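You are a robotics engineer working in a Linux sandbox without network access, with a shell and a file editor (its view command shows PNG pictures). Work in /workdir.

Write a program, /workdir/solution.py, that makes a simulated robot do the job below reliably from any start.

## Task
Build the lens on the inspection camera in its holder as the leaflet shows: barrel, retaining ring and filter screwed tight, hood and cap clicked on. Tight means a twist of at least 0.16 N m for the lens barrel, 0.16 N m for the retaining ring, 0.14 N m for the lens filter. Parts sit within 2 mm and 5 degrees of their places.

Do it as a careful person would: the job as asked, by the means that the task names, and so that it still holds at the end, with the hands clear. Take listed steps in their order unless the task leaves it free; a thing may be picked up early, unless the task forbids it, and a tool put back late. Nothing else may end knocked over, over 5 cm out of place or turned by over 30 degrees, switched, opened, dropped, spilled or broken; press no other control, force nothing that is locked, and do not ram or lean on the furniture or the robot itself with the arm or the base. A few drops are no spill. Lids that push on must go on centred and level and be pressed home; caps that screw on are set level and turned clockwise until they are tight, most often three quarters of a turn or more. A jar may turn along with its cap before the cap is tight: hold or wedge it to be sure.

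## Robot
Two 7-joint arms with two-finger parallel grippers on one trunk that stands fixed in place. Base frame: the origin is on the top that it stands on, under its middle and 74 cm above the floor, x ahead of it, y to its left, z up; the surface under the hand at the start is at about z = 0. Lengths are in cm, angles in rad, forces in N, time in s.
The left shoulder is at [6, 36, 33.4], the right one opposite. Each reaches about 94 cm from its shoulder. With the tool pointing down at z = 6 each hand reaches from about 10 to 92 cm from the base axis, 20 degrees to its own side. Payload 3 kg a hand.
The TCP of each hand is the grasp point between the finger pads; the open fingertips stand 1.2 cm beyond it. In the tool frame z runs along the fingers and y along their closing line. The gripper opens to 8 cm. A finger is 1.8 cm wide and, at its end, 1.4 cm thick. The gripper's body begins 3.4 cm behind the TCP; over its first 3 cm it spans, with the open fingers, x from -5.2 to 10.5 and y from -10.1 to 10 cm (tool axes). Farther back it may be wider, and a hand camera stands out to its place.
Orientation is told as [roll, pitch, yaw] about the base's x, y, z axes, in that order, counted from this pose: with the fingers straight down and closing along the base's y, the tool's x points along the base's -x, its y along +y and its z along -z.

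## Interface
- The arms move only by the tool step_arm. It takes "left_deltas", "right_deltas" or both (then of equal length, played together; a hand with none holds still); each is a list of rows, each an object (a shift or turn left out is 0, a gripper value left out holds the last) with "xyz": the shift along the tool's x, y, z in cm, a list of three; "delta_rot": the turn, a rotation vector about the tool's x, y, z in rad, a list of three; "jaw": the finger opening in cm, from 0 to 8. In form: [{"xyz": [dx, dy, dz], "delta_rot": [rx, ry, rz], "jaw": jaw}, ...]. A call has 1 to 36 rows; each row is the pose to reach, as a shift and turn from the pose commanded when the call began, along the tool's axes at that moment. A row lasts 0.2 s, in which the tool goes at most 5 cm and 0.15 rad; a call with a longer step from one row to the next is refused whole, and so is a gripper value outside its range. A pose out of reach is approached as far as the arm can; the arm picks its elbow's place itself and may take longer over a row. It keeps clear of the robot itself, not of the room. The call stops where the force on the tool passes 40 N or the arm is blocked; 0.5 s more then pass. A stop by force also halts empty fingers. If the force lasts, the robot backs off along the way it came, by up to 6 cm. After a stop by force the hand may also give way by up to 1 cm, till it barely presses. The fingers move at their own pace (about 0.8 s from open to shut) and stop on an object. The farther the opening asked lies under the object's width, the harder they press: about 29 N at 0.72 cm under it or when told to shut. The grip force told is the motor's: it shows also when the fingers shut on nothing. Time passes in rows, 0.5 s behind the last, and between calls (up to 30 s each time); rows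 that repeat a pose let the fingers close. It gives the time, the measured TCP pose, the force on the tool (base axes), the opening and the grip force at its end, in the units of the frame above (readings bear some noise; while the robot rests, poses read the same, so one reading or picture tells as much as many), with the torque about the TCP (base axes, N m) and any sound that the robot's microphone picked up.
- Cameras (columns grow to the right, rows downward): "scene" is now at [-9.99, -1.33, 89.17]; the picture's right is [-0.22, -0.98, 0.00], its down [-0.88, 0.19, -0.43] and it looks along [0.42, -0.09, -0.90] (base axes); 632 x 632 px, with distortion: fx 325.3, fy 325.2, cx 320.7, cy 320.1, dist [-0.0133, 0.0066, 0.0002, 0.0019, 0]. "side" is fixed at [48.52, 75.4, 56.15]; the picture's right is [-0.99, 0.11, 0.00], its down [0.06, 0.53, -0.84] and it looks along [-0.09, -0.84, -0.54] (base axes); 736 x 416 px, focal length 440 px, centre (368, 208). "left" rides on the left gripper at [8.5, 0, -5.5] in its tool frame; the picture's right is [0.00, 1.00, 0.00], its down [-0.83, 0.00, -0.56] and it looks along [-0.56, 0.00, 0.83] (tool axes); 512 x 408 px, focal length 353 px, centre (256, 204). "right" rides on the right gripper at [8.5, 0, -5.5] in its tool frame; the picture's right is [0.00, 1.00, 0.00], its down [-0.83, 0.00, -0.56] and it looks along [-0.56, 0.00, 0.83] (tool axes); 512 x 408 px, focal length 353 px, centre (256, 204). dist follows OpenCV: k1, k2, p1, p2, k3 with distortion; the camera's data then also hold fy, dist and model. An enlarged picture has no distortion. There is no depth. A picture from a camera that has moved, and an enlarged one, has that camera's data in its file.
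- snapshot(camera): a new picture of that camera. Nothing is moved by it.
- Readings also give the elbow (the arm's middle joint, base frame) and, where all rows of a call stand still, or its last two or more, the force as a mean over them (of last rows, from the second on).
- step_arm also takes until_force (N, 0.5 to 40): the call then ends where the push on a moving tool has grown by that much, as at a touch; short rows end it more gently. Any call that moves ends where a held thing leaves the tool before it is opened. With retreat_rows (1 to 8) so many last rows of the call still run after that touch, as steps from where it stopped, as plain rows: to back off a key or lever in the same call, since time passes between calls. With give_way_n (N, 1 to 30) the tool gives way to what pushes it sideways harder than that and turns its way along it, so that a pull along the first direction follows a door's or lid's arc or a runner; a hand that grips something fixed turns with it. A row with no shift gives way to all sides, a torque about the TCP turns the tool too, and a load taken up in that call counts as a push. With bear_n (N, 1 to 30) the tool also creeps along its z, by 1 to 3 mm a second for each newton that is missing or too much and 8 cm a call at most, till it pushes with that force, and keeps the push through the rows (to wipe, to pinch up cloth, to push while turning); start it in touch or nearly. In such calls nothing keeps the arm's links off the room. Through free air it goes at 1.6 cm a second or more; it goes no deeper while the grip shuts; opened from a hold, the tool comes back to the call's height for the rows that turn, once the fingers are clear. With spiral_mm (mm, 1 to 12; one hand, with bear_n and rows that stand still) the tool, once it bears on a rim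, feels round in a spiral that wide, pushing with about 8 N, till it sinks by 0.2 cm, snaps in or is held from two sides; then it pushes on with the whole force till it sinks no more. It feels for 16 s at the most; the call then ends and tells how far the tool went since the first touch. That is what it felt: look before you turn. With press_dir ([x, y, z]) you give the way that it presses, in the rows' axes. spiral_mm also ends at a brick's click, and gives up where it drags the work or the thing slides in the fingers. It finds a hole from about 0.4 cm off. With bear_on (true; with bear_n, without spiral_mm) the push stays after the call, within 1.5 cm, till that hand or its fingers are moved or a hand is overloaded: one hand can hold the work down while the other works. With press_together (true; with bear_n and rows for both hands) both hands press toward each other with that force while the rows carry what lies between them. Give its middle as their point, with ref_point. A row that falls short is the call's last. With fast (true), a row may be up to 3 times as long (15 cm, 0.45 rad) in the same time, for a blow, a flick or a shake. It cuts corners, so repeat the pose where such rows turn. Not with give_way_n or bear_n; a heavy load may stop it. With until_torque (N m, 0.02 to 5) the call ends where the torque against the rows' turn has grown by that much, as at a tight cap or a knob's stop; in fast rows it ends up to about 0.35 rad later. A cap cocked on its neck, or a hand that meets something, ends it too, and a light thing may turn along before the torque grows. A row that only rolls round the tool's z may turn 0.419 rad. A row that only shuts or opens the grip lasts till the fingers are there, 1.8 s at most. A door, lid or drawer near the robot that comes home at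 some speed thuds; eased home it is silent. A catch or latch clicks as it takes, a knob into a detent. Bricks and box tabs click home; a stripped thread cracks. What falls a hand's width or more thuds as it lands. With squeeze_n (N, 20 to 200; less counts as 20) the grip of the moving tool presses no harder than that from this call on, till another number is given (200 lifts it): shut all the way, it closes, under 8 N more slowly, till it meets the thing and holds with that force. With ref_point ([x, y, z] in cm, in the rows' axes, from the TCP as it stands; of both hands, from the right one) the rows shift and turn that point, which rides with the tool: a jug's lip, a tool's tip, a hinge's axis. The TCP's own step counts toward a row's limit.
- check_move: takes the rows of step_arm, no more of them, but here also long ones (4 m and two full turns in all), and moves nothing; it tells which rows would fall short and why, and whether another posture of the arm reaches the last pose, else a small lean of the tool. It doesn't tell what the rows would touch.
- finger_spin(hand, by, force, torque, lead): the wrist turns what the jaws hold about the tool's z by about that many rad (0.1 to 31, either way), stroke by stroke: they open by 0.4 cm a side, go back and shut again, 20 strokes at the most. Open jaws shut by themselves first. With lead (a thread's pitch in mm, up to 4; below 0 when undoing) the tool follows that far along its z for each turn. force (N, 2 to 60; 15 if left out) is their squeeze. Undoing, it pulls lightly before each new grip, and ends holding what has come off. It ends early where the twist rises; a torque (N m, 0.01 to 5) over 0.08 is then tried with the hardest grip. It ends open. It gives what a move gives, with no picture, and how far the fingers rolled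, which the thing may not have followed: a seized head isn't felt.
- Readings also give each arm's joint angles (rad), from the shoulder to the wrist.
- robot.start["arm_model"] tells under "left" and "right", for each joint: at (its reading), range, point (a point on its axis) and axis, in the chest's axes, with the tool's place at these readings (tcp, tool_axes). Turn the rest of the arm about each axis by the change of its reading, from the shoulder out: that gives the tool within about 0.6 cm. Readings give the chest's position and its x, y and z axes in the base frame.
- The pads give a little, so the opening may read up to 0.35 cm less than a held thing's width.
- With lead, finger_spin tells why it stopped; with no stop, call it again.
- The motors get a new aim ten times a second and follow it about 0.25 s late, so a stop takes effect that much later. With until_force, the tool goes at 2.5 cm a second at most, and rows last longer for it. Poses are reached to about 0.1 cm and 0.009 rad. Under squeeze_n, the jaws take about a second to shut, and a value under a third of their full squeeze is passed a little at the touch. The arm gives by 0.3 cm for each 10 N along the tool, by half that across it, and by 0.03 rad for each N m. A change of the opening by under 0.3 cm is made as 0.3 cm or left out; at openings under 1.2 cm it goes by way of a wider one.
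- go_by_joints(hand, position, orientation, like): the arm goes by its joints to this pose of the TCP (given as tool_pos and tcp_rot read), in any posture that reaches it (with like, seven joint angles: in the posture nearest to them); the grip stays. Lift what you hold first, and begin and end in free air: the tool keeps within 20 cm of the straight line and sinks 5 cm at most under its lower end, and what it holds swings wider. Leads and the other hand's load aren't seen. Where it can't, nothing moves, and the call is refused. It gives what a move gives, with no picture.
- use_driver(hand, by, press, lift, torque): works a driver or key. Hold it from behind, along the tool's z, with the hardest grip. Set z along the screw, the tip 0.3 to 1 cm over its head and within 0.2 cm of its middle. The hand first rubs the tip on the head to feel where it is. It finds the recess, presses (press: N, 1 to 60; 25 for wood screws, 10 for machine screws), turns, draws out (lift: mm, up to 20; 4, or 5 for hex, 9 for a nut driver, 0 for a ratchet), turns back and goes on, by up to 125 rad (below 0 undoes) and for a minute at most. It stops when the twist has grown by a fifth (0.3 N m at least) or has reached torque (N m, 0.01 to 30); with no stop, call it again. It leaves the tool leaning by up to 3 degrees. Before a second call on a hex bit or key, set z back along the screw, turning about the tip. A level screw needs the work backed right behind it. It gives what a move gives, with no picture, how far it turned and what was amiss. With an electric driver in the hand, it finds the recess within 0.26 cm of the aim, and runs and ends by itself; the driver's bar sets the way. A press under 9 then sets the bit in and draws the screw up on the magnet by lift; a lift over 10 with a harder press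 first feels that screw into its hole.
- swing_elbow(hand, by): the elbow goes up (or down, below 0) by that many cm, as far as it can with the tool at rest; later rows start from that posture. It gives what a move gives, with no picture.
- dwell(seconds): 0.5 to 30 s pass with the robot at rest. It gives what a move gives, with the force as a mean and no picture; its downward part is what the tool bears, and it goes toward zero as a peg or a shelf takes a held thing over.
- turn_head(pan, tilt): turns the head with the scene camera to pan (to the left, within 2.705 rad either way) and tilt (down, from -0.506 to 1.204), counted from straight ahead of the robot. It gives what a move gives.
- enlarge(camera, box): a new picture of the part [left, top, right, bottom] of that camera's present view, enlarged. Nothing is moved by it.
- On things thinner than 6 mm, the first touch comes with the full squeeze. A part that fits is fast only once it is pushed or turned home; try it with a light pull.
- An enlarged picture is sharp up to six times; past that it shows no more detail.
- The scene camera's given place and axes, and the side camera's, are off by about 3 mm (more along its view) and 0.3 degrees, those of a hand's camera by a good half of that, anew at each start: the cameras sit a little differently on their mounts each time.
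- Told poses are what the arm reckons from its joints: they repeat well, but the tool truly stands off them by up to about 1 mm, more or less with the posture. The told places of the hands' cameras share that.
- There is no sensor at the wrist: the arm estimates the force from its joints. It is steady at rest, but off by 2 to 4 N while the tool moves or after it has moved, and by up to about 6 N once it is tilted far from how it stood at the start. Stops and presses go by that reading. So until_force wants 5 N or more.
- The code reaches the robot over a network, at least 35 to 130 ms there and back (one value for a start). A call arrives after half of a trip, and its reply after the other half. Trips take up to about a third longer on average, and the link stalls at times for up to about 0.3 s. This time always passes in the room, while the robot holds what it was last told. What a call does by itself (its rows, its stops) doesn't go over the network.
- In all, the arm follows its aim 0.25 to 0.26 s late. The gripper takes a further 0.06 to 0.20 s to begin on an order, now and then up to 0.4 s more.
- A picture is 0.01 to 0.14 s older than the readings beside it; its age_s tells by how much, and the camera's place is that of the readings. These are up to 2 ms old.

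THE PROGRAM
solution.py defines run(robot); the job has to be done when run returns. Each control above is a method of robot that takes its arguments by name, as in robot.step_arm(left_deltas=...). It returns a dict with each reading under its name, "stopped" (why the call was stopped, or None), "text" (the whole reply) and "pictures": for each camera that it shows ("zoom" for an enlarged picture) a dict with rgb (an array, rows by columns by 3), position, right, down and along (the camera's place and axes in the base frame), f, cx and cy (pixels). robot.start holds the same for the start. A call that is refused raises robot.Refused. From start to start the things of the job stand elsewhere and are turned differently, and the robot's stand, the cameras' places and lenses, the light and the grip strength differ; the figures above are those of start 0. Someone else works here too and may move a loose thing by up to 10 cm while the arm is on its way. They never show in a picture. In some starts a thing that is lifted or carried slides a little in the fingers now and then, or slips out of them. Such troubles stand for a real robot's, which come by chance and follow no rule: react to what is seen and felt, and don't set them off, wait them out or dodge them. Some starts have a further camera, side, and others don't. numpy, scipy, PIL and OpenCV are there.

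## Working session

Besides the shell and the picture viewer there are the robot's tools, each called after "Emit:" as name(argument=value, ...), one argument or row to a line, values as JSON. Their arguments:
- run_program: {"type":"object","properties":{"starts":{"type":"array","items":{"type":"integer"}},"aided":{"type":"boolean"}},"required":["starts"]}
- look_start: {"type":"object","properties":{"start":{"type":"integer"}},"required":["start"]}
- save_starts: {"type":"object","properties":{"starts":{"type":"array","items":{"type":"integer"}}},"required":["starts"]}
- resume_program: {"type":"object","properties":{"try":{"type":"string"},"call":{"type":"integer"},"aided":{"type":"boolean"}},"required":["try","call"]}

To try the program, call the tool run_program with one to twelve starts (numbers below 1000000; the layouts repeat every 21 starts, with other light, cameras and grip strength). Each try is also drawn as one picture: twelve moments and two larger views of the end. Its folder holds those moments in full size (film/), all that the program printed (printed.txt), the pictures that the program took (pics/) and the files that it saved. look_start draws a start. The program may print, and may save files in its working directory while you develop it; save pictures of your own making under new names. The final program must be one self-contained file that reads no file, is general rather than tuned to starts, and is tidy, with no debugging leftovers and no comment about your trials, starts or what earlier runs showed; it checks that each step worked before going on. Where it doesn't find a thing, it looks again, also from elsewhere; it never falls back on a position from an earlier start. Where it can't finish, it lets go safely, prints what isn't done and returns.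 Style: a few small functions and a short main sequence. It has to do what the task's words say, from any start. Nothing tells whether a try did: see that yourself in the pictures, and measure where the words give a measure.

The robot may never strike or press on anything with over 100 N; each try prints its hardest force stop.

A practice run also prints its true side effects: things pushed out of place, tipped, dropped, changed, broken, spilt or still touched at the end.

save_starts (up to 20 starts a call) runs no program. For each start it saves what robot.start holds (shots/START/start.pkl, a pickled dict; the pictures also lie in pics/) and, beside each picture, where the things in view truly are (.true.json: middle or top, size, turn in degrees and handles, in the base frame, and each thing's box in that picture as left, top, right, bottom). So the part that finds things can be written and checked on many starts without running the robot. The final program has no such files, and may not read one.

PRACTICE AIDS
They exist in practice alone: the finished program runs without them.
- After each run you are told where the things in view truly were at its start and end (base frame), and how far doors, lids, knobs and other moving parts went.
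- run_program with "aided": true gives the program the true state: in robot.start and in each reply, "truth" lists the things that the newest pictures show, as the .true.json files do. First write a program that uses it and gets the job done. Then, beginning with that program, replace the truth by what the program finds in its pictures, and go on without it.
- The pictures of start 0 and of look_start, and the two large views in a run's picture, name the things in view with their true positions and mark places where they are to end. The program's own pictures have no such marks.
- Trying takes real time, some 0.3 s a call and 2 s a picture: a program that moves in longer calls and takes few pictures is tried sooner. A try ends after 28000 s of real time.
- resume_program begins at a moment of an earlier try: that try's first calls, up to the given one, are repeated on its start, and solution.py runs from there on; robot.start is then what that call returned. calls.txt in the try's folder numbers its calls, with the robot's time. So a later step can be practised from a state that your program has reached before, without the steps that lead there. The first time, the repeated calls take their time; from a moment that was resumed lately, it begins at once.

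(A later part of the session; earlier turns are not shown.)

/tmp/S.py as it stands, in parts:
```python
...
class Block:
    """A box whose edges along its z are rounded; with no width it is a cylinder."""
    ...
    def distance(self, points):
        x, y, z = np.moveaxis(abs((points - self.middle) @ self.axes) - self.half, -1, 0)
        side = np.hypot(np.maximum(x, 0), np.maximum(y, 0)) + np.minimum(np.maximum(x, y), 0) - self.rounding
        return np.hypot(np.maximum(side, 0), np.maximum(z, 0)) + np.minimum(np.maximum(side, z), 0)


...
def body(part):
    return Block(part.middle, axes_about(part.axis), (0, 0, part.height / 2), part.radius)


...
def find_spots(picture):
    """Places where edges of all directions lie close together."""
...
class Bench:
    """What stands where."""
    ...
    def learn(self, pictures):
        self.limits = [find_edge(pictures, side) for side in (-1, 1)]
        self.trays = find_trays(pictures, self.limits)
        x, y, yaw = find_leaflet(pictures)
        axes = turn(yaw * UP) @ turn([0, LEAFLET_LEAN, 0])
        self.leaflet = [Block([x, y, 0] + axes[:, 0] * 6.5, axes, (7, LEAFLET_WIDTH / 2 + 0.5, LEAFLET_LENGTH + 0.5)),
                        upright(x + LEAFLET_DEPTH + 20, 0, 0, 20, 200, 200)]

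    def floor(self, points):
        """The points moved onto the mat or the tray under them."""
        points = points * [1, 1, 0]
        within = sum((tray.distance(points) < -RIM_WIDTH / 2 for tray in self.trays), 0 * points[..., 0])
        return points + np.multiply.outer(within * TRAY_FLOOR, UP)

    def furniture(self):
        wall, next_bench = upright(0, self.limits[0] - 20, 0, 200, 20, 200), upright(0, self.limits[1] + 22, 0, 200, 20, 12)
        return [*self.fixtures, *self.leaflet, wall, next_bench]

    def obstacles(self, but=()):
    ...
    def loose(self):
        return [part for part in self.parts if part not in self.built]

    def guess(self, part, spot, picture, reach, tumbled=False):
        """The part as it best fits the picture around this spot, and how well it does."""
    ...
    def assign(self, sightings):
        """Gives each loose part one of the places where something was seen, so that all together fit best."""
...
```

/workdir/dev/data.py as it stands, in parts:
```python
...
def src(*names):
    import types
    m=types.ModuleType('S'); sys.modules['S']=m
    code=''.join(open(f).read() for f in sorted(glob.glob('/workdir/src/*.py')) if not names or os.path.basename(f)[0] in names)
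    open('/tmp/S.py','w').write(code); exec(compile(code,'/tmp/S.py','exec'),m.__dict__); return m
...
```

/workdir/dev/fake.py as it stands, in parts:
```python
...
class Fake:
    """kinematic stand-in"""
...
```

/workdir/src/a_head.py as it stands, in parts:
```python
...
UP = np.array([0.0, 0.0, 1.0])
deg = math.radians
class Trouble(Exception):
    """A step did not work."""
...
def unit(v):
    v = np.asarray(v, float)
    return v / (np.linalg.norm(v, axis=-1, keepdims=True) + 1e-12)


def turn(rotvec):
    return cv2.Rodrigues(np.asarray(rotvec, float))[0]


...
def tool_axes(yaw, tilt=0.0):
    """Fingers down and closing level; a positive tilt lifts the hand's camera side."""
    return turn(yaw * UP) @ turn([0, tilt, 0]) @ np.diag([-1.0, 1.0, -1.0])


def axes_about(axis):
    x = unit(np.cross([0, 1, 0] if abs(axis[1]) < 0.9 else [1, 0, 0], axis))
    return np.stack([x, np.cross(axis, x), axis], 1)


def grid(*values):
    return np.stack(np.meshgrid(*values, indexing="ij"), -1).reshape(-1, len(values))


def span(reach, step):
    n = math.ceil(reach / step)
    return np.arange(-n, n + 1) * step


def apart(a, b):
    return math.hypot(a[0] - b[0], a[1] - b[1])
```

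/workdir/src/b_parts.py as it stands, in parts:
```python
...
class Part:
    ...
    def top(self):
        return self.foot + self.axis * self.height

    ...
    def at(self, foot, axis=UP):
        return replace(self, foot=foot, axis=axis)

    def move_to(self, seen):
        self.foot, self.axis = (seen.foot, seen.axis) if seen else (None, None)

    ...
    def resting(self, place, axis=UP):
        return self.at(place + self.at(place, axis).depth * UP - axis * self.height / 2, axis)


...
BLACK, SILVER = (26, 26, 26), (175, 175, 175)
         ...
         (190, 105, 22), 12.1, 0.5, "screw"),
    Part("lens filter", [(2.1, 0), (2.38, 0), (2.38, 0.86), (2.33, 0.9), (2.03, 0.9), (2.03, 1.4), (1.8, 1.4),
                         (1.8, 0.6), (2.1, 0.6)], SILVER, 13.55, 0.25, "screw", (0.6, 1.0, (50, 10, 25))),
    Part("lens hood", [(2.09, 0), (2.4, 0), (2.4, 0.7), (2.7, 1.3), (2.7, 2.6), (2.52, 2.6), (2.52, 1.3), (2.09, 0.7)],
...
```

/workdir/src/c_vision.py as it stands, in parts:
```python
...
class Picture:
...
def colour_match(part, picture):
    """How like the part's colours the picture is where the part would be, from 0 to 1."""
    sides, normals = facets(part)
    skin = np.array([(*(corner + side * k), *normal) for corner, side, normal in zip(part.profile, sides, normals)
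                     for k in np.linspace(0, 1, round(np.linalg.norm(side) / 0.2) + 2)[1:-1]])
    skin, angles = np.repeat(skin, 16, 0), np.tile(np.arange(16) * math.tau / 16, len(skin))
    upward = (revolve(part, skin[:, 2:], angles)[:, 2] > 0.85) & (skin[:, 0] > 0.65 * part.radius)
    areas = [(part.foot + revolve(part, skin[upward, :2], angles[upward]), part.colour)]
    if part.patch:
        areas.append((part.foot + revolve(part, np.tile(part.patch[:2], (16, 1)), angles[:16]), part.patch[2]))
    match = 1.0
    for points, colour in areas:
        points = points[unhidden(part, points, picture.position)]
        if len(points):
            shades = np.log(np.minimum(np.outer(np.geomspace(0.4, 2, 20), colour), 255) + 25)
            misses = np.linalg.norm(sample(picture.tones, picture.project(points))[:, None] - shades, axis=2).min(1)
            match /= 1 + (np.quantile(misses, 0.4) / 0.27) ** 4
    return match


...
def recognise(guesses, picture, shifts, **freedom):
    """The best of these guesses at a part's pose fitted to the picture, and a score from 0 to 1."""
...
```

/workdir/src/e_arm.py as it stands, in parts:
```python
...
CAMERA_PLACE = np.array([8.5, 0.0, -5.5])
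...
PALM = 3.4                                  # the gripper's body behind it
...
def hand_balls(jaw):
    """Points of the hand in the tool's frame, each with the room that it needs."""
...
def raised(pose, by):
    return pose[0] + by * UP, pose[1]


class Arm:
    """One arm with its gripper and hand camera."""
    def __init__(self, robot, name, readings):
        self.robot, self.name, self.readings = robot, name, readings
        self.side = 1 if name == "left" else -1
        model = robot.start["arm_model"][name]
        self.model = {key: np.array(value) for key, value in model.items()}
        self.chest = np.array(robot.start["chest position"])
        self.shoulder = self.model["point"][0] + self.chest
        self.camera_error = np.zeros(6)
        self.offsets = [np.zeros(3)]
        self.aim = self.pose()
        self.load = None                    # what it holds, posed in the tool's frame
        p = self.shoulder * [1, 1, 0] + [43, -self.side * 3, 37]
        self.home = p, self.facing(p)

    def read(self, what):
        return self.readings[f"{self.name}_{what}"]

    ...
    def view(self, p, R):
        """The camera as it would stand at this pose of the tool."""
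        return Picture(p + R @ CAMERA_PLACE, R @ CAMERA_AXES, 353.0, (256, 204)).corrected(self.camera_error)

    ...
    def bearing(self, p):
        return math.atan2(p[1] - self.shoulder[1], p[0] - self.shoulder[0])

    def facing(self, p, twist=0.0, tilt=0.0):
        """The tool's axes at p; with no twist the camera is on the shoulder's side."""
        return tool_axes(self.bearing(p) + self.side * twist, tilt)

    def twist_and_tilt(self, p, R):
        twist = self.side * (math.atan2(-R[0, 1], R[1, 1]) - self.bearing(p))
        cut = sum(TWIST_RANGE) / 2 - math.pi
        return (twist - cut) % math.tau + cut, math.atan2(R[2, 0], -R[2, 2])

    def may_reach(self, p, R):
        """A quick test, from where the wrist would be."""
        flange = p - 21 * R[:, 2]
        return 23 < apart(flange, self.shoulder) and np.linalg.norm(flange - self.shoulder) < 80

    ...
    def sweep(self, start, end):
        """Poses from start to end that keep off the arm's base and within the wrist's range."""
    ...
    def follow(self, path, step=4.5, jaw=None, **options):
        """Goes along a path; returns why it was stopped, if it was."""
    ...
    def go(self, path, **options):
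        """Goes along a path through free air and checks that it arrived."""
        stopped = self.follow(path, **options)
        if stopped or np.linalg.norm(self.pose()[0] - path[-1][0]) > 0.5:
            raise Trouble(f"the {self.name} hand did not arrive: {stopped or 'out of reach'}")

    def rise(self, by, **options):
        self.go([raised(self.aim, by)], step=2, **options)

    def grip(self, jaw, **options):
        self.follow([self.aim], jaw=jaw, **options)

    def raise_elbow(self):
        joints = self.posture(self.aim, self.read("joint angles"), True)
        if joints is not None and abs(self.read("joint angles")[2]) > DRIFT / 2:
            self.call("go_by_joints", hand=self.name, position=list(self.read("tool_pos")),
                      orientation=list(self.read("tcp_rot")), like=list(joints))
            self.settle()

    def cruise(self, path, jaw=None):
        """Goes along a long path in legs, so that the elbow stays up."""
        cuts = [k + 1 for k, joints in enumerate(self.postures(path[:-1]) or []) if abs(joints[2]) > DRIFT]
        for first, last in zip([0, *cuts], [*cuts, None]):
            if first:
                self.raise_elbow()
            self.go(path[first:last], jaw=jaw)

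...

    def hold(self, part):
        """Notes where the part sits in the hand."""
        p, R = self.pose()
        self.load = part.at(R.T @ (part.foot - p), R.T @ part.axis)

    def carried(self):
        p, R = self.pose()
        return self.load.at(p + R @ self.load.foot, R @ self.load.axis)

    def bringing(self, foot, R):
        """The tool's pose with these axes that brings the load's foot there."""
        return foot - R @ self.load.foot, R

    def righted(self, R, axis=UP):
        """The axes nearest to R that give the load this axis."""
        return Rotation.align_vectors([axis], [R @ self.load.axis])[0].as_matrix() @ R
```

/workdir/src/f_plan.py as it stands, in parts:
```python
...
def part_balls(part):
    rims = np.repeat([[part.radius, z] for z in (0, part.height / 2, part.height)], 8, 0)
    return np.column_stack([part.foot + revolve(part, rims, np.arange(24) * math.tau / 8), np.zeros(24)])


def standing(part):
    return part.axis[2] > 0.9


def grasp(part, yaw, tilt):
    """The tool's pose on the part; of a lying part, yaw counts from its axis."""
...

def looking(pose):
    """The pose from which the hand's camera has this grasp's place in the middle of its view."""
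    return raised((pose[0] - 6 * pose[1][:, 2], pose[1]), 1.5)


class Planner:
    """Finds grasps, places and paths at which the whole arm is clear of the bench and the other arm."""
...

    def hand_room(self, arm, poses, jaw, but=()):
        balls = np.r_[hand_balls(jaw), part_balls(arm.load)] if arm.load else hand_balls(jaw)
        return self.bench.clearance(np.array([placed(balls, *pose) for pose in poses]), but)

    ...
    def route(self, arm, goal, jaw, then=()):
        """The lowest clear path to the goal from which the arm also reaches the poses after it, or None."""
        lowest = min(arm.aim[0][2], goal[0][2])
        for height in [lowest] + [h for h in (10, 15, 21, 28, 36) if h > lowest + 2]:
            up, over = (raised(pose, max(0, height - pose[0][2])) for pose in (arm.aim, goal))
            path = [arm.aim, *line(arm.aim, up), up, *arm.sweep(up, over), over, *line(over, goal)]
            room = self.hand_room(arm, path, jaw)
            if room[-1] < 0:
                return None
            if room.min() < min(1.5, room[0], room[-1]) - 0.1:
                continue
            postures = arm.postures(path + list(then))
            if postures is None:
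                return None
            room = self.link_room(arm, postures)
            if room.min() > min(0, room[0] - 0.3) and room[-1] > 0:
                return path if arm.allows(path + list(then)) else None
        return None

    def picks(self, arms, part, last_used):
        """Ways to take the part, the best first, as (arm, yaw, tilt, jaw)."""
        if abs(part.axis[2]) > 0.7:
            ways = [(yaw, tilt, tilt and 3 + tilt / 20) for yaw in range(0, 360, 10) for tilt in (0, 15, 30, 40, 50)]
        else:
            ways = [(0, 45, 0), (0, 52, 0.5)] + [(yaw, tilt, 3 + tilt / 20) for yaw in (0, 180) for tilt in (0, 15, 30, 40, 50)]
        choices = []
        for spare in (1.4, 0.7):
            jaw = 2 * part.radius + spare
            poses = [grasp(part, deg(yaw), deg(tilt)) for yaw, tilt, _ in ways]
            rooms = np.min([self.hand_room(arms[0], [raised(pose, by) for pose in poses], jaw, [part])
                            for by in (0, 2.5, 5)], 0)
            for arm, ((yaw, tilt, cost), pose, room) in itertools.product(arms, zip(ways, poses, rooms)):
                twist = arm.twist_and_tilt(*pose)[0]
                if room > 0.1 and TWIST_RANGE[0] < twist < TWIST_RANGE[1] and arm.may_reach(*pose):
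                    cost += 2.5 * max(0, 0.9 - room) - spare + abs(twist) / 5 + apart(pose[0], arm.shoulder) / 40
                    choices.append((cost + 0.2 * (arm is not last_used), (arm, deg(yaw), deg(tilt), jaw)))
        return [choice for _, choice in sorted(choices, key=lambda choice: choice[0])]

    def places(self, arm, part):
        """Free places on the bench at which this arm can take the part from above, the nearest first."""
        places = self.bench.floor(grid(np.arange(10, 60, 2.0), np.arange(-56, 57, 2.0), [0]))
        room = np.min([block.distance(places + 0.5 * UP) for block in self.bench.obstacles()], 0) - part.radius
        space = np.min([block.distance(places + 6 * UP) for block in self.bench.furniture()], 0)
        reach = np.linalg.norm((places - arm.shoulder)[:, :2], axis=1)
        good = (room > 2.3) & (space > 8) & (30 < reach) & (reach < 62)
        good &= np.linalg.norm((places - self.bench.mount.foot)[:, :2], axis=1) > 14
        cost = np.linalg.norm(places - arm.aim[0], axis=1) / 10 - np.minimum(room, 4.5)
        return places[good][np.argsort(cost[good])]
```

```bash
cd /workdir && python3 - <<'EOF'
s=open('src/c_vision.py').read()
s=s.replace("""            shades = np.log(np.minimum(np.outer(np.geomspace(0.4, 2, 20), colour), 255) + 25)
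""","""            gain, paler = grid(np.geomspace(0.4, 2, 16), [-0.08, 0, 0.12]).T[..., None]
            shades = np.log(np.clip(gain * (colour + paler * (max(colour) - np.array(colour))), 0, 255) + 25)
""")
open('src/c_vision.py','w').write(s)
s=open('src/b_parts.py').read()
s=s.replace("""[(2.1, 0), (2.38, 0), (2.38, 0.86), (2.33, 0.9), (2.03, 0.9), (2.03, 1.4), (1.8, 1.4),
                         (1.8, 0.6), (2.1, 0.6)], SILVER, 13.55, 0.25, "screw", (0.6, 1.0, (50, 10, 25))),""","""[(2.1, 0), (2.38, 0), (2.38, 0.86), (2.33, 0.9), (2.03, 0.9), (2.03, 1.4), (1.8, 1.4),
                         (1.8, 1), (0, 1), (0, 0.6), (2.1, 0.6)], SILVER, 13.55, 0.25, "screw"),""")
open('src/b_parts.py','w').write(s)

s=open('src/f_plan.py').read()
s=s.replace('''def looking(pose):''','''def direct(part, yaw, tilt):
    """Whether this grasp lets the hand build the part in or, if it lies, stand it up."""
    return tilt == 0 if standing(part) else yaw == 0 and tilt >= deg(45)


def looking(pose):''')
s=s.replace('''            ways = [(0, 45, 0), (0, 52, 0.5)] + [(yaw, tilt, 3 + tilt / 20) for yaw in (0, 180) for tilt in (0, 15, 30, 40, 50)]
''','''            ways = [(yaw, tilt) for yaw in (0, 180) for tilt in (0, 15, 30, 40, 46, 52)]
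''').replace("ways = [(yaw, tilt, tilt and 3 + tilt / 20) for yaw in range(0, 360, 10) for tilt in (0, 15, 30, 40, 50)]","ways = [(yaw, tilt) for yaw in range(0, 360, 10) for tilt in (0, 15, 30, 40, 50)]")
s=s.replace("        choices = []\n","        ways, choices = np.radians(ways), []\n").replace("grasp(part, deg(yaw), deg(tilt)) for yaw, tilt, _ in ways","grasp(part, *way) for way in ways")
s=s.replace("((yaw, tilt, cost), pose, room)","((yaw, tilt), pose, room)").replace("""                    cost += 2.5 * max(0, 0.9 - room) - spare + abs(twist) / 5 + apart(pose[0], arm.shoulder) / 40
                    choices.append((cost + 0.2 * (arm is not last_used), (arm, deg(yaw), deg(tilt), jaw)))""","""                    cost = 2.5 * max(0, 0.9 - room) - spare + abs(twist) / 5 + apart(pose[0], arm.shoulder) / 40
                    cost += 0.2 * (arm is not last_used) + (0 if direct(part, yaw, tilt) else 3 + 3 * tilt)
                    choices.append((cost, (arm, yaw, tilt, jaw)))""")
s=s[:s.index('    def places(self')]+'''    def places(self, arm):
        """Free places on the bench at which this arm can take its load from above, the nearest first."""
        places = self.bench.floor(grid(np.arange(10, 60, 2.0), np.arange(-56, 57, 2.0), [0]))
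        room = np.min([block.distance(places + 0.5 * UP) for block in self.bench.obstacles()], 0) - arm.load.radius
        space = np.min([block.distance(places + 6 * UP) for block in self.bench.furniture()], 0)
        reach = np.linalg.norm((places - arm.shoulder)[:, :2], axis=1)
        good = (room > 1.2) & (space > 6) & (29 < reach) & (reach < 62)
        good &= np.linalg.norm((places - self.bench.mount.foot)[:, :2], axis=1) > 13
        cost = np.linalg.norm(places - arm.aim[0], axis=1) / 10 - np.minimum(room, 4.5)
        return places[good][np.argsort(cost[good])]

    def rests(self, arm, jaw):
        """Yields poses that set the load down where it is better to take: standing if it can, else as it is."""
        for axes, place in itertools.product((arm.righted(arm.aim[1]), arm.aim[1]), self.places(arm)[:150]):
            for twist in np.radians([0, -30, 30, -60, 60, -90, 90, -120, -150, -180]):
                R = turn(UP * (arm.bearing(place) + arm.side * twist - yaw_of(axes))) @ axes
                part = arm.load.resting(place, R @ arm.load.axis)
                pose = arm.bringing(part.foot, R)
                if arm.may_reach(*pose) and self.hand_room(arm, [raised(pose, 0.25), withdrawn(pose)], jaw).min() > 0.6:
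                    if any(direct(part, *way[1:3]) for way in self.picks([arm], part, arm, [])):
                        yield pose
'''
s=s.replace("    def picks(self, arms, part, last_used):","    def picks(self, arms, part, last_used, but):").replace("for pose in poses], jaw, [part])","for pose in poses], jaw, but)")
s=s.replace('''    def hand_room(self, arm, poses, jaw, but=()):
        balls = np.r_[hand_balls(jaw), part_balls(arm.load)] if arm.load else hand_balls(jaw)''','''    def hand_room(self, load, poses, jaw, but=()):
        balls = np.r_[hand_balls(jaw), part_balls(load)] if load else hand_balls(jaw)''')
s=s.replace("self.hand_room(arm, path, jaw)","self.hand_room(arm.load, path, jaw)").replace("self.hand_room(arms[0], [raised","self.hand_room(None, [raised").replace("self.hand_room(arm, [raised(pose, 0.25)","self.hand_room(arm.load, [raised(pose, 0.25)")
s=s.replace("def picks(self, arms, part, last_used, but):","def picks(self, arms, part, last_used):").replace("for pose in poses], jaw, but)","for pose in poses], jaw, [part])").replace("self.picks([arm], part, arm, [])","self.picks([arm], part, arm)")
s=s.replace('''def looking(pose):
    """The pose from which the hand's camera has this grasp's place in the middle of its view."""
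    return raised((pose[0] - 6 * pose[1][:, 2], pose[1]), 1.5)''','''def withdrawn(pose, by=6):
    """The pose drawn back along the fingers, from where the hand's camera looks at the grasp's place."""
    return raised((pose[0] - by * pose[1][:, 2], pose[1]), by / 4)''')
open('src/f_plan.py','w').write(s)
s=open('src/a_head.py').read()
s=s.replace('''def axes_about''','''def yaw_of(R):
    return math.atan2(-R[0, 1], R[1, 1])


def axes_about''')
open('src/a_head.py','w').write(s)
s=open('src/e_arm.py').read()
s=s.replace("(math.atan2(-R[0, 1], R[1, 1]) - self.bearing(p))","(yaw_of(R) - self.bearing(p))")
s=s.replace("        self.camera_error = np.zeros(6)\n","        self.camera_error = np.zeros(6)\n        self.mount = None                   # the mount's top by this arm's reckoning\n")
open('src/e_arm.py','w').write(s)
EOF
cat > src/g_job.py <<'EOF'


# ---------------------------------------------------------------- the job

VIEWPOINTS = ((27, 11, 0, 0), (29, 11, 0, 20), (29, 11, 0, 42), (29, 34, 0, 42), (29, 34, 0, 20), (27, 34, 0, 0),
              (33, 24, 80, 0))              # of each hand's camera: x, y to its own side, yaw, tilt
MOUNT_VIEWS = ((0, 0, 10), (0, 5, 3.5), (0, 0, 3), (80, 0, 3), (-80, 0, 3), (-170, 0, 3))   # twist, aside, above
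SQUEEZE = 25


def camera_fit(views, top):
    """The camera's error and the mount's top that best explain where each picture shows that top."""
    def misses(v):
        result = [v[:3] / 0.2, v[3:6] / 0.004]
        for picture, seen in views:
            local, corrected = (seen - picture.position) @ picture.axes, picture.corrected(v[:6])
            miss = ([*v[6:], top[2]] - corrected.position) @ corrected.axes - local
            result.append(miss @ axes_about(unit(local)) / [0.015, 0.015, 0.1])
        return np.concatenate(result)
    fit = least_squares(misses, np.r_[np.zeros(6), top[:2]], loss="soft_l1", x_scale="jac")
    log("camera", fit.x[:3], fit.x[3:6] * 1000, fit.x[6:], (fit.fun[6:].reshape(-1, 3) * [0.15, 0.15, 1]).ravel())  #dev
    return fit.x[:6], np.r_[fit.x[6:], top[2]]


class Job:
    def __init__(self, robot):
        readings = dict(robot.start)
        self.arms = [Arm(robot, name, readings) for name in ("left", "right")]
        self.bench = Bench()
        self.planner = Planner(self.bench, self.arms)
        self.active = None

    # -- getting about

    def park(self, arm):
        if np.linalg.norm(arm.aim[0] - arm.home[0]) > 1:
            up = raised(arm.aim, max(0, 35 - arm.aim[0][2]))
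            arm.cruise(self.planner.route(arm, arm.home, 8) or [up, up, *arm.sweep(up, arm.home)])
            arm.raise_elbow()

    def travel(self, arm, goal, then=()):
        """Goes there if there is a clear way. Only one arm works at a time; the other waits aside."""
        self.park(self.arms[arm is self.arms[0]])
        path = self.planner.route(arm, goal, 2 * arm.load.radius if arm.load else 8, then)
        if path:
            self.active = arm
            arm.cruise(path, None if arm.load else 8)
        return bool(path)

    # -- finding things

    def tour(self):
        """Yields the hand cameras' pictures from all over the bench."""
        for arm in sorted(self.arms, key=lambda arm: arm is not self.active):
            for x, y, yaw, tilt in VIEWPOINTS:
                R = tool_axes(arm.side * deg(yaw), deg(tilt))
                if self.travel(arm, ([x, arm.side * y, 38] - R @ CAMERA_PLACE, R)):
                    yield arm, arm.picture()
                else: log("no way to viewpoint", arm.name, x, y, yaw, tilt)  #dev

    def locate(self, tumbled=()):
        """Finds all loose parts, and the mount if it is not yet known, by an enlarged look at every spot."""
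        bench, sightings, looked = self.bench, [], []
        wanted = bench.loose() + [bench.mount] * (bench.mount.foot is None)
        for arm, picture in self.tour():
            for spot in find_spots(picture):
                known = bench.furniture() + [body(seen) for _, seen, score in sightings if score > 0.5]
                if min(block.distance(spot) for block in known) > 0.5 and sum(apart(spot, s) < 2.5 for s in looked) < 2:
                    looked.append(spot)
                    zoom = arm.picture(spot, 7.5)
                    sightings += [(part, *bench.guess(part, spot, zoom, 4, part in tumbled)) for part in wanted]
        if bench.mount.foot is None:
            bench.mount.move_to(max((s for s in sightings if s[0] is bench.mount), key=lambda s: s[2])[1])
        bench.assign(sightings)
        log("located", len(looked), [(p.name, p.foot) for p in bench.loose() if p.foot is None])  #dev

    def calibrate(self, arm):
        """Finds how the hand's camera truly sits, from views of the mount from all round."""
        mount, views = self.bench.mount, []
        for twist, aside, above in MOUNT_VIEWS:
            R = arm.facing(mount.top, deg(twist))
            if self.travel(arm, (mount.top + above * UP - aside * R[:, 0], R)):
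                picture = arm.picture(mount.middle, 4)
                seen, fit = recognise([mount], picture, grid(span(1, 0.1), span(1, 0.1), [0]), rise=0.2)
                note(picture, seen, "mount", fit)  #dev
                if fit > 0.15:
                    views.append((picture, seen.top))
        if len(views) < 3:
            raise Trouble("the camera's mount is not to be seen")
        arm.camera_error, arm.mount = camera_fit(views, mount.top)
        mount.foot = arm.mount - mount.height * UP

    def inspect(self, arm, part):
        """Measures a loose part from close by."""
        picture = arm.picture(part.middle, max(part.radius, part.height / 2) + 2)
        axes = [turn(yaw * UP) @ part.axis for yaw in ([0] if abs(part.axis[2]) > 0.9 else span(0.15, 0.05))]
        shifts = grid(span(1, 0.1), span(1, 0.1), [0])
        guesses = [part.at(part.middle - axis * part.height / 2, axis) for axis in axes]
        seen, fit = recognise(guesses, picture, shifts, lean=0.001 if len(axes) == 1 else 0.03)
        note(picture, seen, "inspect", fit, seen.foot - part.foot)  #dev
        if fit < 0.2:
            part.move_to(None)
            raise Trouble(f"the {part.name} is not where it was")
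        part.move_to(seen)

    # -- handling a part

    def take(self, part):
        """Lifts the part; returns the arm and whether its grasp is one that needs no second one."""
        for arm, yaw, tilt, jaw in self.planner.picks(self.arms, part, self.active)[:60]:
            pose = grasp(part, yaw, tilt)
            if self.travel(arm, withdrawn(pose), [raised(pose, 4), pose]):
                break
        else:
            raise Trouble(f"the {part.name} is out of reach")
        log("take", part.name, arm.name, np.degrees(arm.twist_and_tilt(*pose)), jaw, pose[0])  #dev
        self.inspect(arm, part)
        pose = grasp(part, yaw, tilt)
        arm.go([raised(pose, part.top[2] - pose[0][2] + 3)], jaw=jaw)
        arm.go([pose], step=0.6, until_force=10)
        arm.grip(0, squeeze_n=SQUEEZE)
        log("  gap", arm.read("finger_gap"), arm.read("grasp_force"), arm.pose()[0] - pose[0])  #dev
        if not arm.holds(part):
            raise Trouble(f"the fingers missed the {part.name}")
        arm.hold(part)
        part.move_to(None)
        arm.rise(2.5)
        return arm, tilt == 0 and standing(arm.carried())

    def examine(self, arm):
        """Measures how the load sits in the fingers."""
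        part, R = arm.carried(), arm.pose()[1]
        picture = arm.picture(part.middle, max(part.radius, part.height / 2) + 1.2)
        guesses = [part.at(part.middle - axis * part.height / 2, axis)
                   for axis in (turn(R[:, 1] * lean) @ part.axis for lean in span(0.2, 0.1))]
        seen, fit = recognise(guesses, picture, grid(span(0.8, 0.1), span(0.2, 0.1), [0]) @ R.T, rise=0.1, lean=0.05)
        note(picture, seen, "held", fit, R.T @ (seen.foot - part.foot), np.degrees(R.T @ (seen.axis - part.axis)))  #dev
        if fit > 0.2:
            arm.hold(seen)

    def put_down(self, arm, part):
        """Sets the load down at a free place."""
        jaw = min(2 * part.radius + 1.4, 8)
        self.examine(arm)
        for pose in itertools.islice(self.planner.rests(arm, jaw), 20):
            if self.travel(arm, raised(pose, 1), [pose, withdrawn(pose)]):
                break
        else:
            raise Trouble(f"there is no room to set the {part.name} down")
        log("put down", np.degrees(arm.twist_and_tilt(*pose)), pose[0])  #dev
        log("  ", arm.follow([raised(pose, -0.15)], step=0.15, until_force=6), arm.carried().foot)  #dev
        rest = part.resting(self.bench.floor(arm.carried().middle), UP if standing(arm.carried()) else arm.carried().axis)
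        part.move_to(rest)
        arm.release(jaw)
        arm.go([withdrawn(arm.aim)], step=1.5)

    def fetch(self, part):
        """Takes the part standing and from above, setting it down on the way if that needs a new grasp."""
        for _ in range(4):
            arm, ready = self.take(part)
            if ready:
                return arm
            self.put_down(arm, part)
        raise Trouble(f"the {part.name} cannot be taken from above")

    # -- building

    def bring(self, arm, part):
        """Carries the load beside the lens and measures both; returns the point that its foot has to pass."""
        built = self.bench.built
        highest = max([self.bench.mount, *built], key=lambda other: other.top[2])
        highest = replace(highest, foot=np.r_[arm.mount[:2], highest.seat], among=[p for p in built if p is not highest])
        for twist in (0, -30, 30, -60, 60, -90, 90):
            R = arm.righted(arm.facing(highest.top, deg(twist)))
            over, home = (arm.bringing(np.r_[arm.mount[:2], z], R) for z in (highest.top[2] + 1.5, part.seat))
            if self.planner.hand_room(None, [over, home], 8, self.bench.parts).min() > -99:
                if self.travel(arm, (over[0] - 5 * R[:, 0], R), [over, home]):
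                    break
        else:
            raise Trouble("the lens is out of reach")
        self.examine(arm)
        picture = arm.picture(highest.top, highest.radius + 1)
        seen, fit = recognise([highest], picture, grid(span(0.4, 0.05), span(0.4, 0.05), [0]))
        note(picture, seen, "top", fit, seen.top - highest.top)  #dev
        if fit < 0.15:
            raise Trouble(f"the {highest.name} is not to be seen on top")
        return seen.top + np.clip(highest.top - seen.top, -0.03, 0.03)

    def lower(self, arm, part, entry):
        """Lowers the load through the entry till it sits or the palm is down on the lens."""
        R = arm.righted(arm.aim[1])
        start = arm.bringing(entry + 0.25 * UP, R)
        arm.go([raised(start, 1.2), start], step=1)
        arm.home_in(start)
        lowest = max(part.seat - 0.2, entry[2] + 0.4 - PALM - arm.load.foot[2])
        stopped = arm.follow([raised(arm.aim, lowest - arm.carried().foot[2])], step=0.15, until_force=7)
        log("  lowered", arm.carried().foot - [*entry[:2], part.seat], bool(stopped), arm.read("ft_force"))  #dev

    def verify(self, arm, part):
        """Checks from close by that the part sits in its place."""
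        built = replace(part, foot=np.r_[arm.mount[:2], part.seat], axis=UP, among=self.bench.built)
        picture = arm.picture(built.middle, max(part.radius, part.height / 2) + 1)
        seen, fit = recognise([built], picture, grid(span(0.1, 0.1), span(0.1, 0.1), span(1.5, 0.1)), rise=0.1, lean=0.03)
        note(picture, seen, "verify", fit, seen.foot - built.foot, np.degrees(seen.axis[:2]))  #dev
        part.move_to(built)
        self.bench.built.append(part)

    def build_in(self, part):
        arm = self.fetch(part)
        entry = self.bring(arm, part)
        self.lower(arm, part, entry)
        arm.release(2 * part.radius + 1.4)
        arm.rise(max(entry[2], part.seat + part.height) + 3.5 - arm.aim[0][2])
        arm.grip(8)
        self.verify(arm, part)

    def survey(self):
        for arm in self.arms:
            self.park(arm)
        self.bench.learn([picture for _, picture in self.tour()])
        self.locate()
        for arm in sorted(self.arms, key=lambda arm: arm is not self.active):
            self.calibrate(arm)
EOF
python3 - <<'EOF'
s=open('/workdir/src/e_arm.py').read()
s=s.replace('''    def rise(self''','''    def home_in(self, pose):
        """Takes up what the arm fell short of a pose."""
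        for _ in range(3):
            miss = (pose[0] - self.pose()[0]) * [1, 1, 0]
            log("  miss", miss * 10)  #dev
            if np.linalg.norm(miss) < 0.03:
                break
            self.go([(self.aim[0] + miss, pose[1])])

    def rise(self''')
s=s.replace('''    def hold(self, part):''','''    def holds(self, part):
        return 2 * part.radius - 1 < self.read("finger_gap") < 2 * part.radius + 0.2

    def release(self, jaw):
        self.load = None
        self.grip(jaw)

    def hold(self, part):''')
open('/workdir/src/e_arm.py','w').write(s)
EOF
cat > dev/devhead.py <<'EOF'


import pickle, time, os
np.set_printoptions(precision=2, suppress=True, linewidth=200)
def log(*a): print(*[round(float(v), 2) if isinstance(v, (float, np.floating)) else v for v in a], flush=True)
def plain(p): return {k: getattr(p, k) for k in ('position', 'axes', 'f', 'centre', 'rgb')}
NOTES = []
def note(picture, seen, what, *a):
    log(f"  [{len(NOTES)}]", what, seen.name, *a)
    d = plain(picture); d['rgb'] = cv2.imencode('.png', d['rgb'])[1]
    NOTES.append((what, seen.name, seen.foot, seen.axis, [(p.name, p.foot) for p in seen.among], d, a[0]))
class Counted:
    def __init__(s, robot): s.r = robot; s.start = robot.start; s.n = 0; s.last = {}
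    def __getattr__(s, k):
        f = getattr(s.r, k)
        if not callable(f) or k == 'Refused': return f
        def g(**a):
            s.n += 1; r = f(**a)
            for line_ in r['text'].split('\n'):
                if any(w in line_.lower() for w in ('sound', 'heard', 'click', 'thud', 'crack')): log('   ~', s.n, line_[:200])
            if r.get('stopped'): log('   !', s.n, k, r['stopped'][:150])
            s.last = r; return r
        return g
def save_state(job, robot, tag):
    b = job.bench
    st = dict(n=robot.n, model=robot.start['arm_model'], chest=robot.start['chest position'], parts=[(p.foot, p.axis) for p in b.parts], mount=b.mount.foot, built=len(b.built),
              trays=[(t.middle, t.axes, t.half, t.rounding) for t in b.trays], leaflet=[(t.middle, t.axes, t.half, t.rounding) for t in b.leaflet], limits=b.limits,
              arms=[(a.camera_error, a.mount, a.offsets, a.aim, a.load and (a.load.name, a.load.foot, a.load.axis)) for a in job.arms], readings={k: v for k, v in job.arms[0].readings.items() if k.startswith(('left_', 'right_'))},
              active=job.active and job.active.name)
    pickle.dump(st, open(f'state_{tag}.pkl', 'wb')); log('STATE', tag, 'call', robot.n, 'clock', robot.last.get('clock'))
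def load_state(robot, f):
    st = pickle.load(open(f, 'rb')); robot.n = st['n']
    robot.start = {'arm_model': st['model'], 'chest position': st['chest'], **st['readings'], **{k: v for k, v in robot.start.items() if k.startswith(('left_', 'right_'))}}
    job = Job(robot); b = job.bench
    for p, (f_, a) in zip(b.parts, st['parts']): p.foot, p.axis = f_, a
    b.mount.foot, b.mount.axis = st['mount'], UP; b.built = b.parts[:st['built']]; b.trays = [Block(*t) for t in st['trays']]; b.leaflet = [Block(*t) for t in st['leaflet']]; b.limits = st['limits']
    for a, (e, m, o, aim, load) in zip(job.arms, st['arms']):
        a.camera_error, a.mount, a.offsets, a.aim = e, m, o, aim
        if load: a.load = [p for p in b.parts if p.name == load[0]][0].at(*load[1:])
        if a.name == st['active']: job.active = a
    return job
EOF
cat > dev/r1.py <<'EOF'


def run(robot):
    robot = Counted(robot)
    try:
        if robot.start['clock'] > 1: job = load_state(robot, '/workdir/dev/state.pkl')
        else:
            job = Job(robot); job.survey(); save_state(job, robot, 0)
        for part in job.bench.loose()[:7]:
            job.build_in(part); save_state(job, robot, len(job.bench.built))
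    finally:
        pickle.dump(NOTES, open('notes.pkl', 'wb'))
EOF
cat > dev/t12.py <<'EOF'
# offline planning test on true layouts
from fake import *
import json
S=src(); S.log=lambda *a:None
def truth(n):
    T={}
    for f in glob.glob(f'shots/{n}/pics/*.true.json'):
        J=json.load(open(f))
        for t in (J if isinstance(J,list) else J.get('things',J)): T[t['name']]=t
    return T
for f in sorted(glob.glob('runs/013_*/D.pkl'))+['runs/012_start13/D.pkl']:
    n=int(f.split('start')[1].split('/')[0]); T,W,Z,_=pickle.load(open(f,'rb'))
    r=Fake(n,S); job=S.Job(r); b=job.bench; b.learn([S.Picture(**w) for _,w in W])
    b.mount.move_to(max((b.guess(b.mount,s,S.Picture(**z),3) for _,s,z in Z),key=lambda q:q[1])[0])
    for p in b.parts:
        t=T[p.name]; c=np.array(t['centre'])
        if 'barrel' in p.name: p.move_to(max((b.guess(p,s,S.Picture(**z),4) for _,s,z in Z if S.apart(s,c)<5),key=lambda q:q[1])[0])
        else: p.foot,p.axis=np.r_[c[:2],t['foot_top_z'][0]],S.UP
    for a in job.arms: job.park(a); a.mount=b.mount.top
    job.inspect=lambda *a:None; job.examine=lambda *a:None; S.Arm.holds=lambda *a:True
    out=[]
    def lg(*a):
        if a[0] in('take','put down'): out.append(f"{a[1][:6]+' '+a[2][0] if a[0]=='take' else 'put'} {np.round(a[3] if a[0]=='take' else a[1]).astype(int)}")
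    S.log=lg; S.note=lambda *a:None; S.Arm.picture=lambda *a:None; rec=S.recognise; S.recognise=lambda g,*a,**k:(g[0],1)
    t0=time.time()
    for p in b.parts:
        try: job.build_in(p)
        except S.Trouble as e: out.append('!!! '+str(e)); job.active.load=None; p.foot=None
    S.recognise=rec
    print(n,b.mount.foot,round(r.t),round(time.time()-t0),'; '.join(out))
EOF
python3 dev/t12.py
```

```text
0 [ 30.95 -12.66   4.6 ] 278 16 rear l l [-4  0]; short  r [11  0]; !!! the second lens cell is out of reach; apertu r [-20   0]; third  l [25  0]; long s l [-34   0]; front  r [0 0]; lens b r [-52  15]; !!! there is no room to set the lens barrel down; !!! the iris ring is out of reach; !!! the scale ring is out of reach; focus  r [-10   0]; retain l [-71   0]; lens f r [16  0]; lens h r [-5  0]; dust c l [0 0]
1 [31.18  7.01  4.6 ] 318 16 rear l l [0 0]; short  r [-4  0]; second l [13  0]; apertu r [-35   0]; third  l [6 0]; long s l [-9  0]; front  r [3 0]; !!! the lens barrel is out of reach; iris r l [-4  0]; !!! the scale ring is out of reach; focus  l [72  0]; retain l [0 0]; lens f l [-40   0]; lens h r [19  0]; dust c l [ 2 30]; put [ 0 30]; !!! the dust cap is out of reach
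10 [30.64 -2.95  4.6 ] 307 5 rear l l [-43   0]; short  l [30  0]; second r [73  0]; !!! the aperture stop is out of reach; third  r [22  0]; long s r [-4  0]; front  r [75  0]; !!! the lens barrel is out of reach; iris r r [19  0]; scale  r [54  0]; focus  r [35  0]; retain l [62  0]; lens f l [3 0]; lens h l [28  0]; dust c l [-17   0]
2 [30.96  6.98  4.6 ] 275 15 rear l l [-50   0]; !!! the short spacer is out of reach; second l [61 15]; !!! there is no room to set the second lens cell down; apertu l [16  0]; third  l [26 15]; put [ 0 15]; !!! the third lens cell is out of reach; long s l [0 0]; !!! the front lens cell is out of reach; !!! the lens barrel is out of reach; iris r l [-8  0]; scale  r [-39   0]; focus  r [3 0]; retain r [49  0]; lens f l [25  0]; lens h l [3 0]; dust c l [ 8 15]; put [ 0 15]; dust c r [5 0]
5 [26.01  7.43  4.6 ] 321 17 rear l r [-1  0]; short  l [-25   0]; !!! the second lens cell is out of reach; apertu l [64  0]; third  r [56  0]; long s l [63 40]; !!! there is no room to set the long spacer down; front  l [8 0]; lens b r [4 0]; !!! there is no room to set the lens barrel down; iris r l [26  0]; scale  l [71  0]; focus  r [-3  0]; retain r [-6  0]; lens f r [2 0]; lens h r [-3  0]; dust c r [-64   0]
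8 [ 30.88 -12.76   4.6 ] 236 15 rear l l [1 0]; short  l [-86   0]; second l [4 0]; !!! the aperture stop is out of reach; !!! the third lens cell is out of reach; long s l [3 0]; front  r [69  0]; !!! the lens barrel is out of reach; !!! the iris ring is out of reach; scale  r [87 15]; put [30 15]; scale  r [58  0]; !!! the lens is out of reach; focus  r [3 0]; retain l [13  0]; !!! the lens filter is out of reach; lens h r [-3  0]; dust c r [0 0]
13 [30.78  7.19  4.6 ] 391 20 rear l l [-18  30]; put [ 0 30]; rear l r [-4  0]; short  l [4 0]; !!! the second lens cell is out of reach; apertu r [-105    0]; third  r [-49   0]; !!! the long spacer is out of reach; front  l [19  0]; lens b r [-48  46]; put [-150  -47]; lens b r [-10   0]; iris r r [41  0]; scale  r [-10   0]; focus  r [-5  0]; retain r [-16  30]; put [-30  30]; retain r [-51   0]; !!! the lens filter is out of reach; lens h r [30  0]; dust c l [78 30]; put [ 0 30]; dust c r [-5  0]
```

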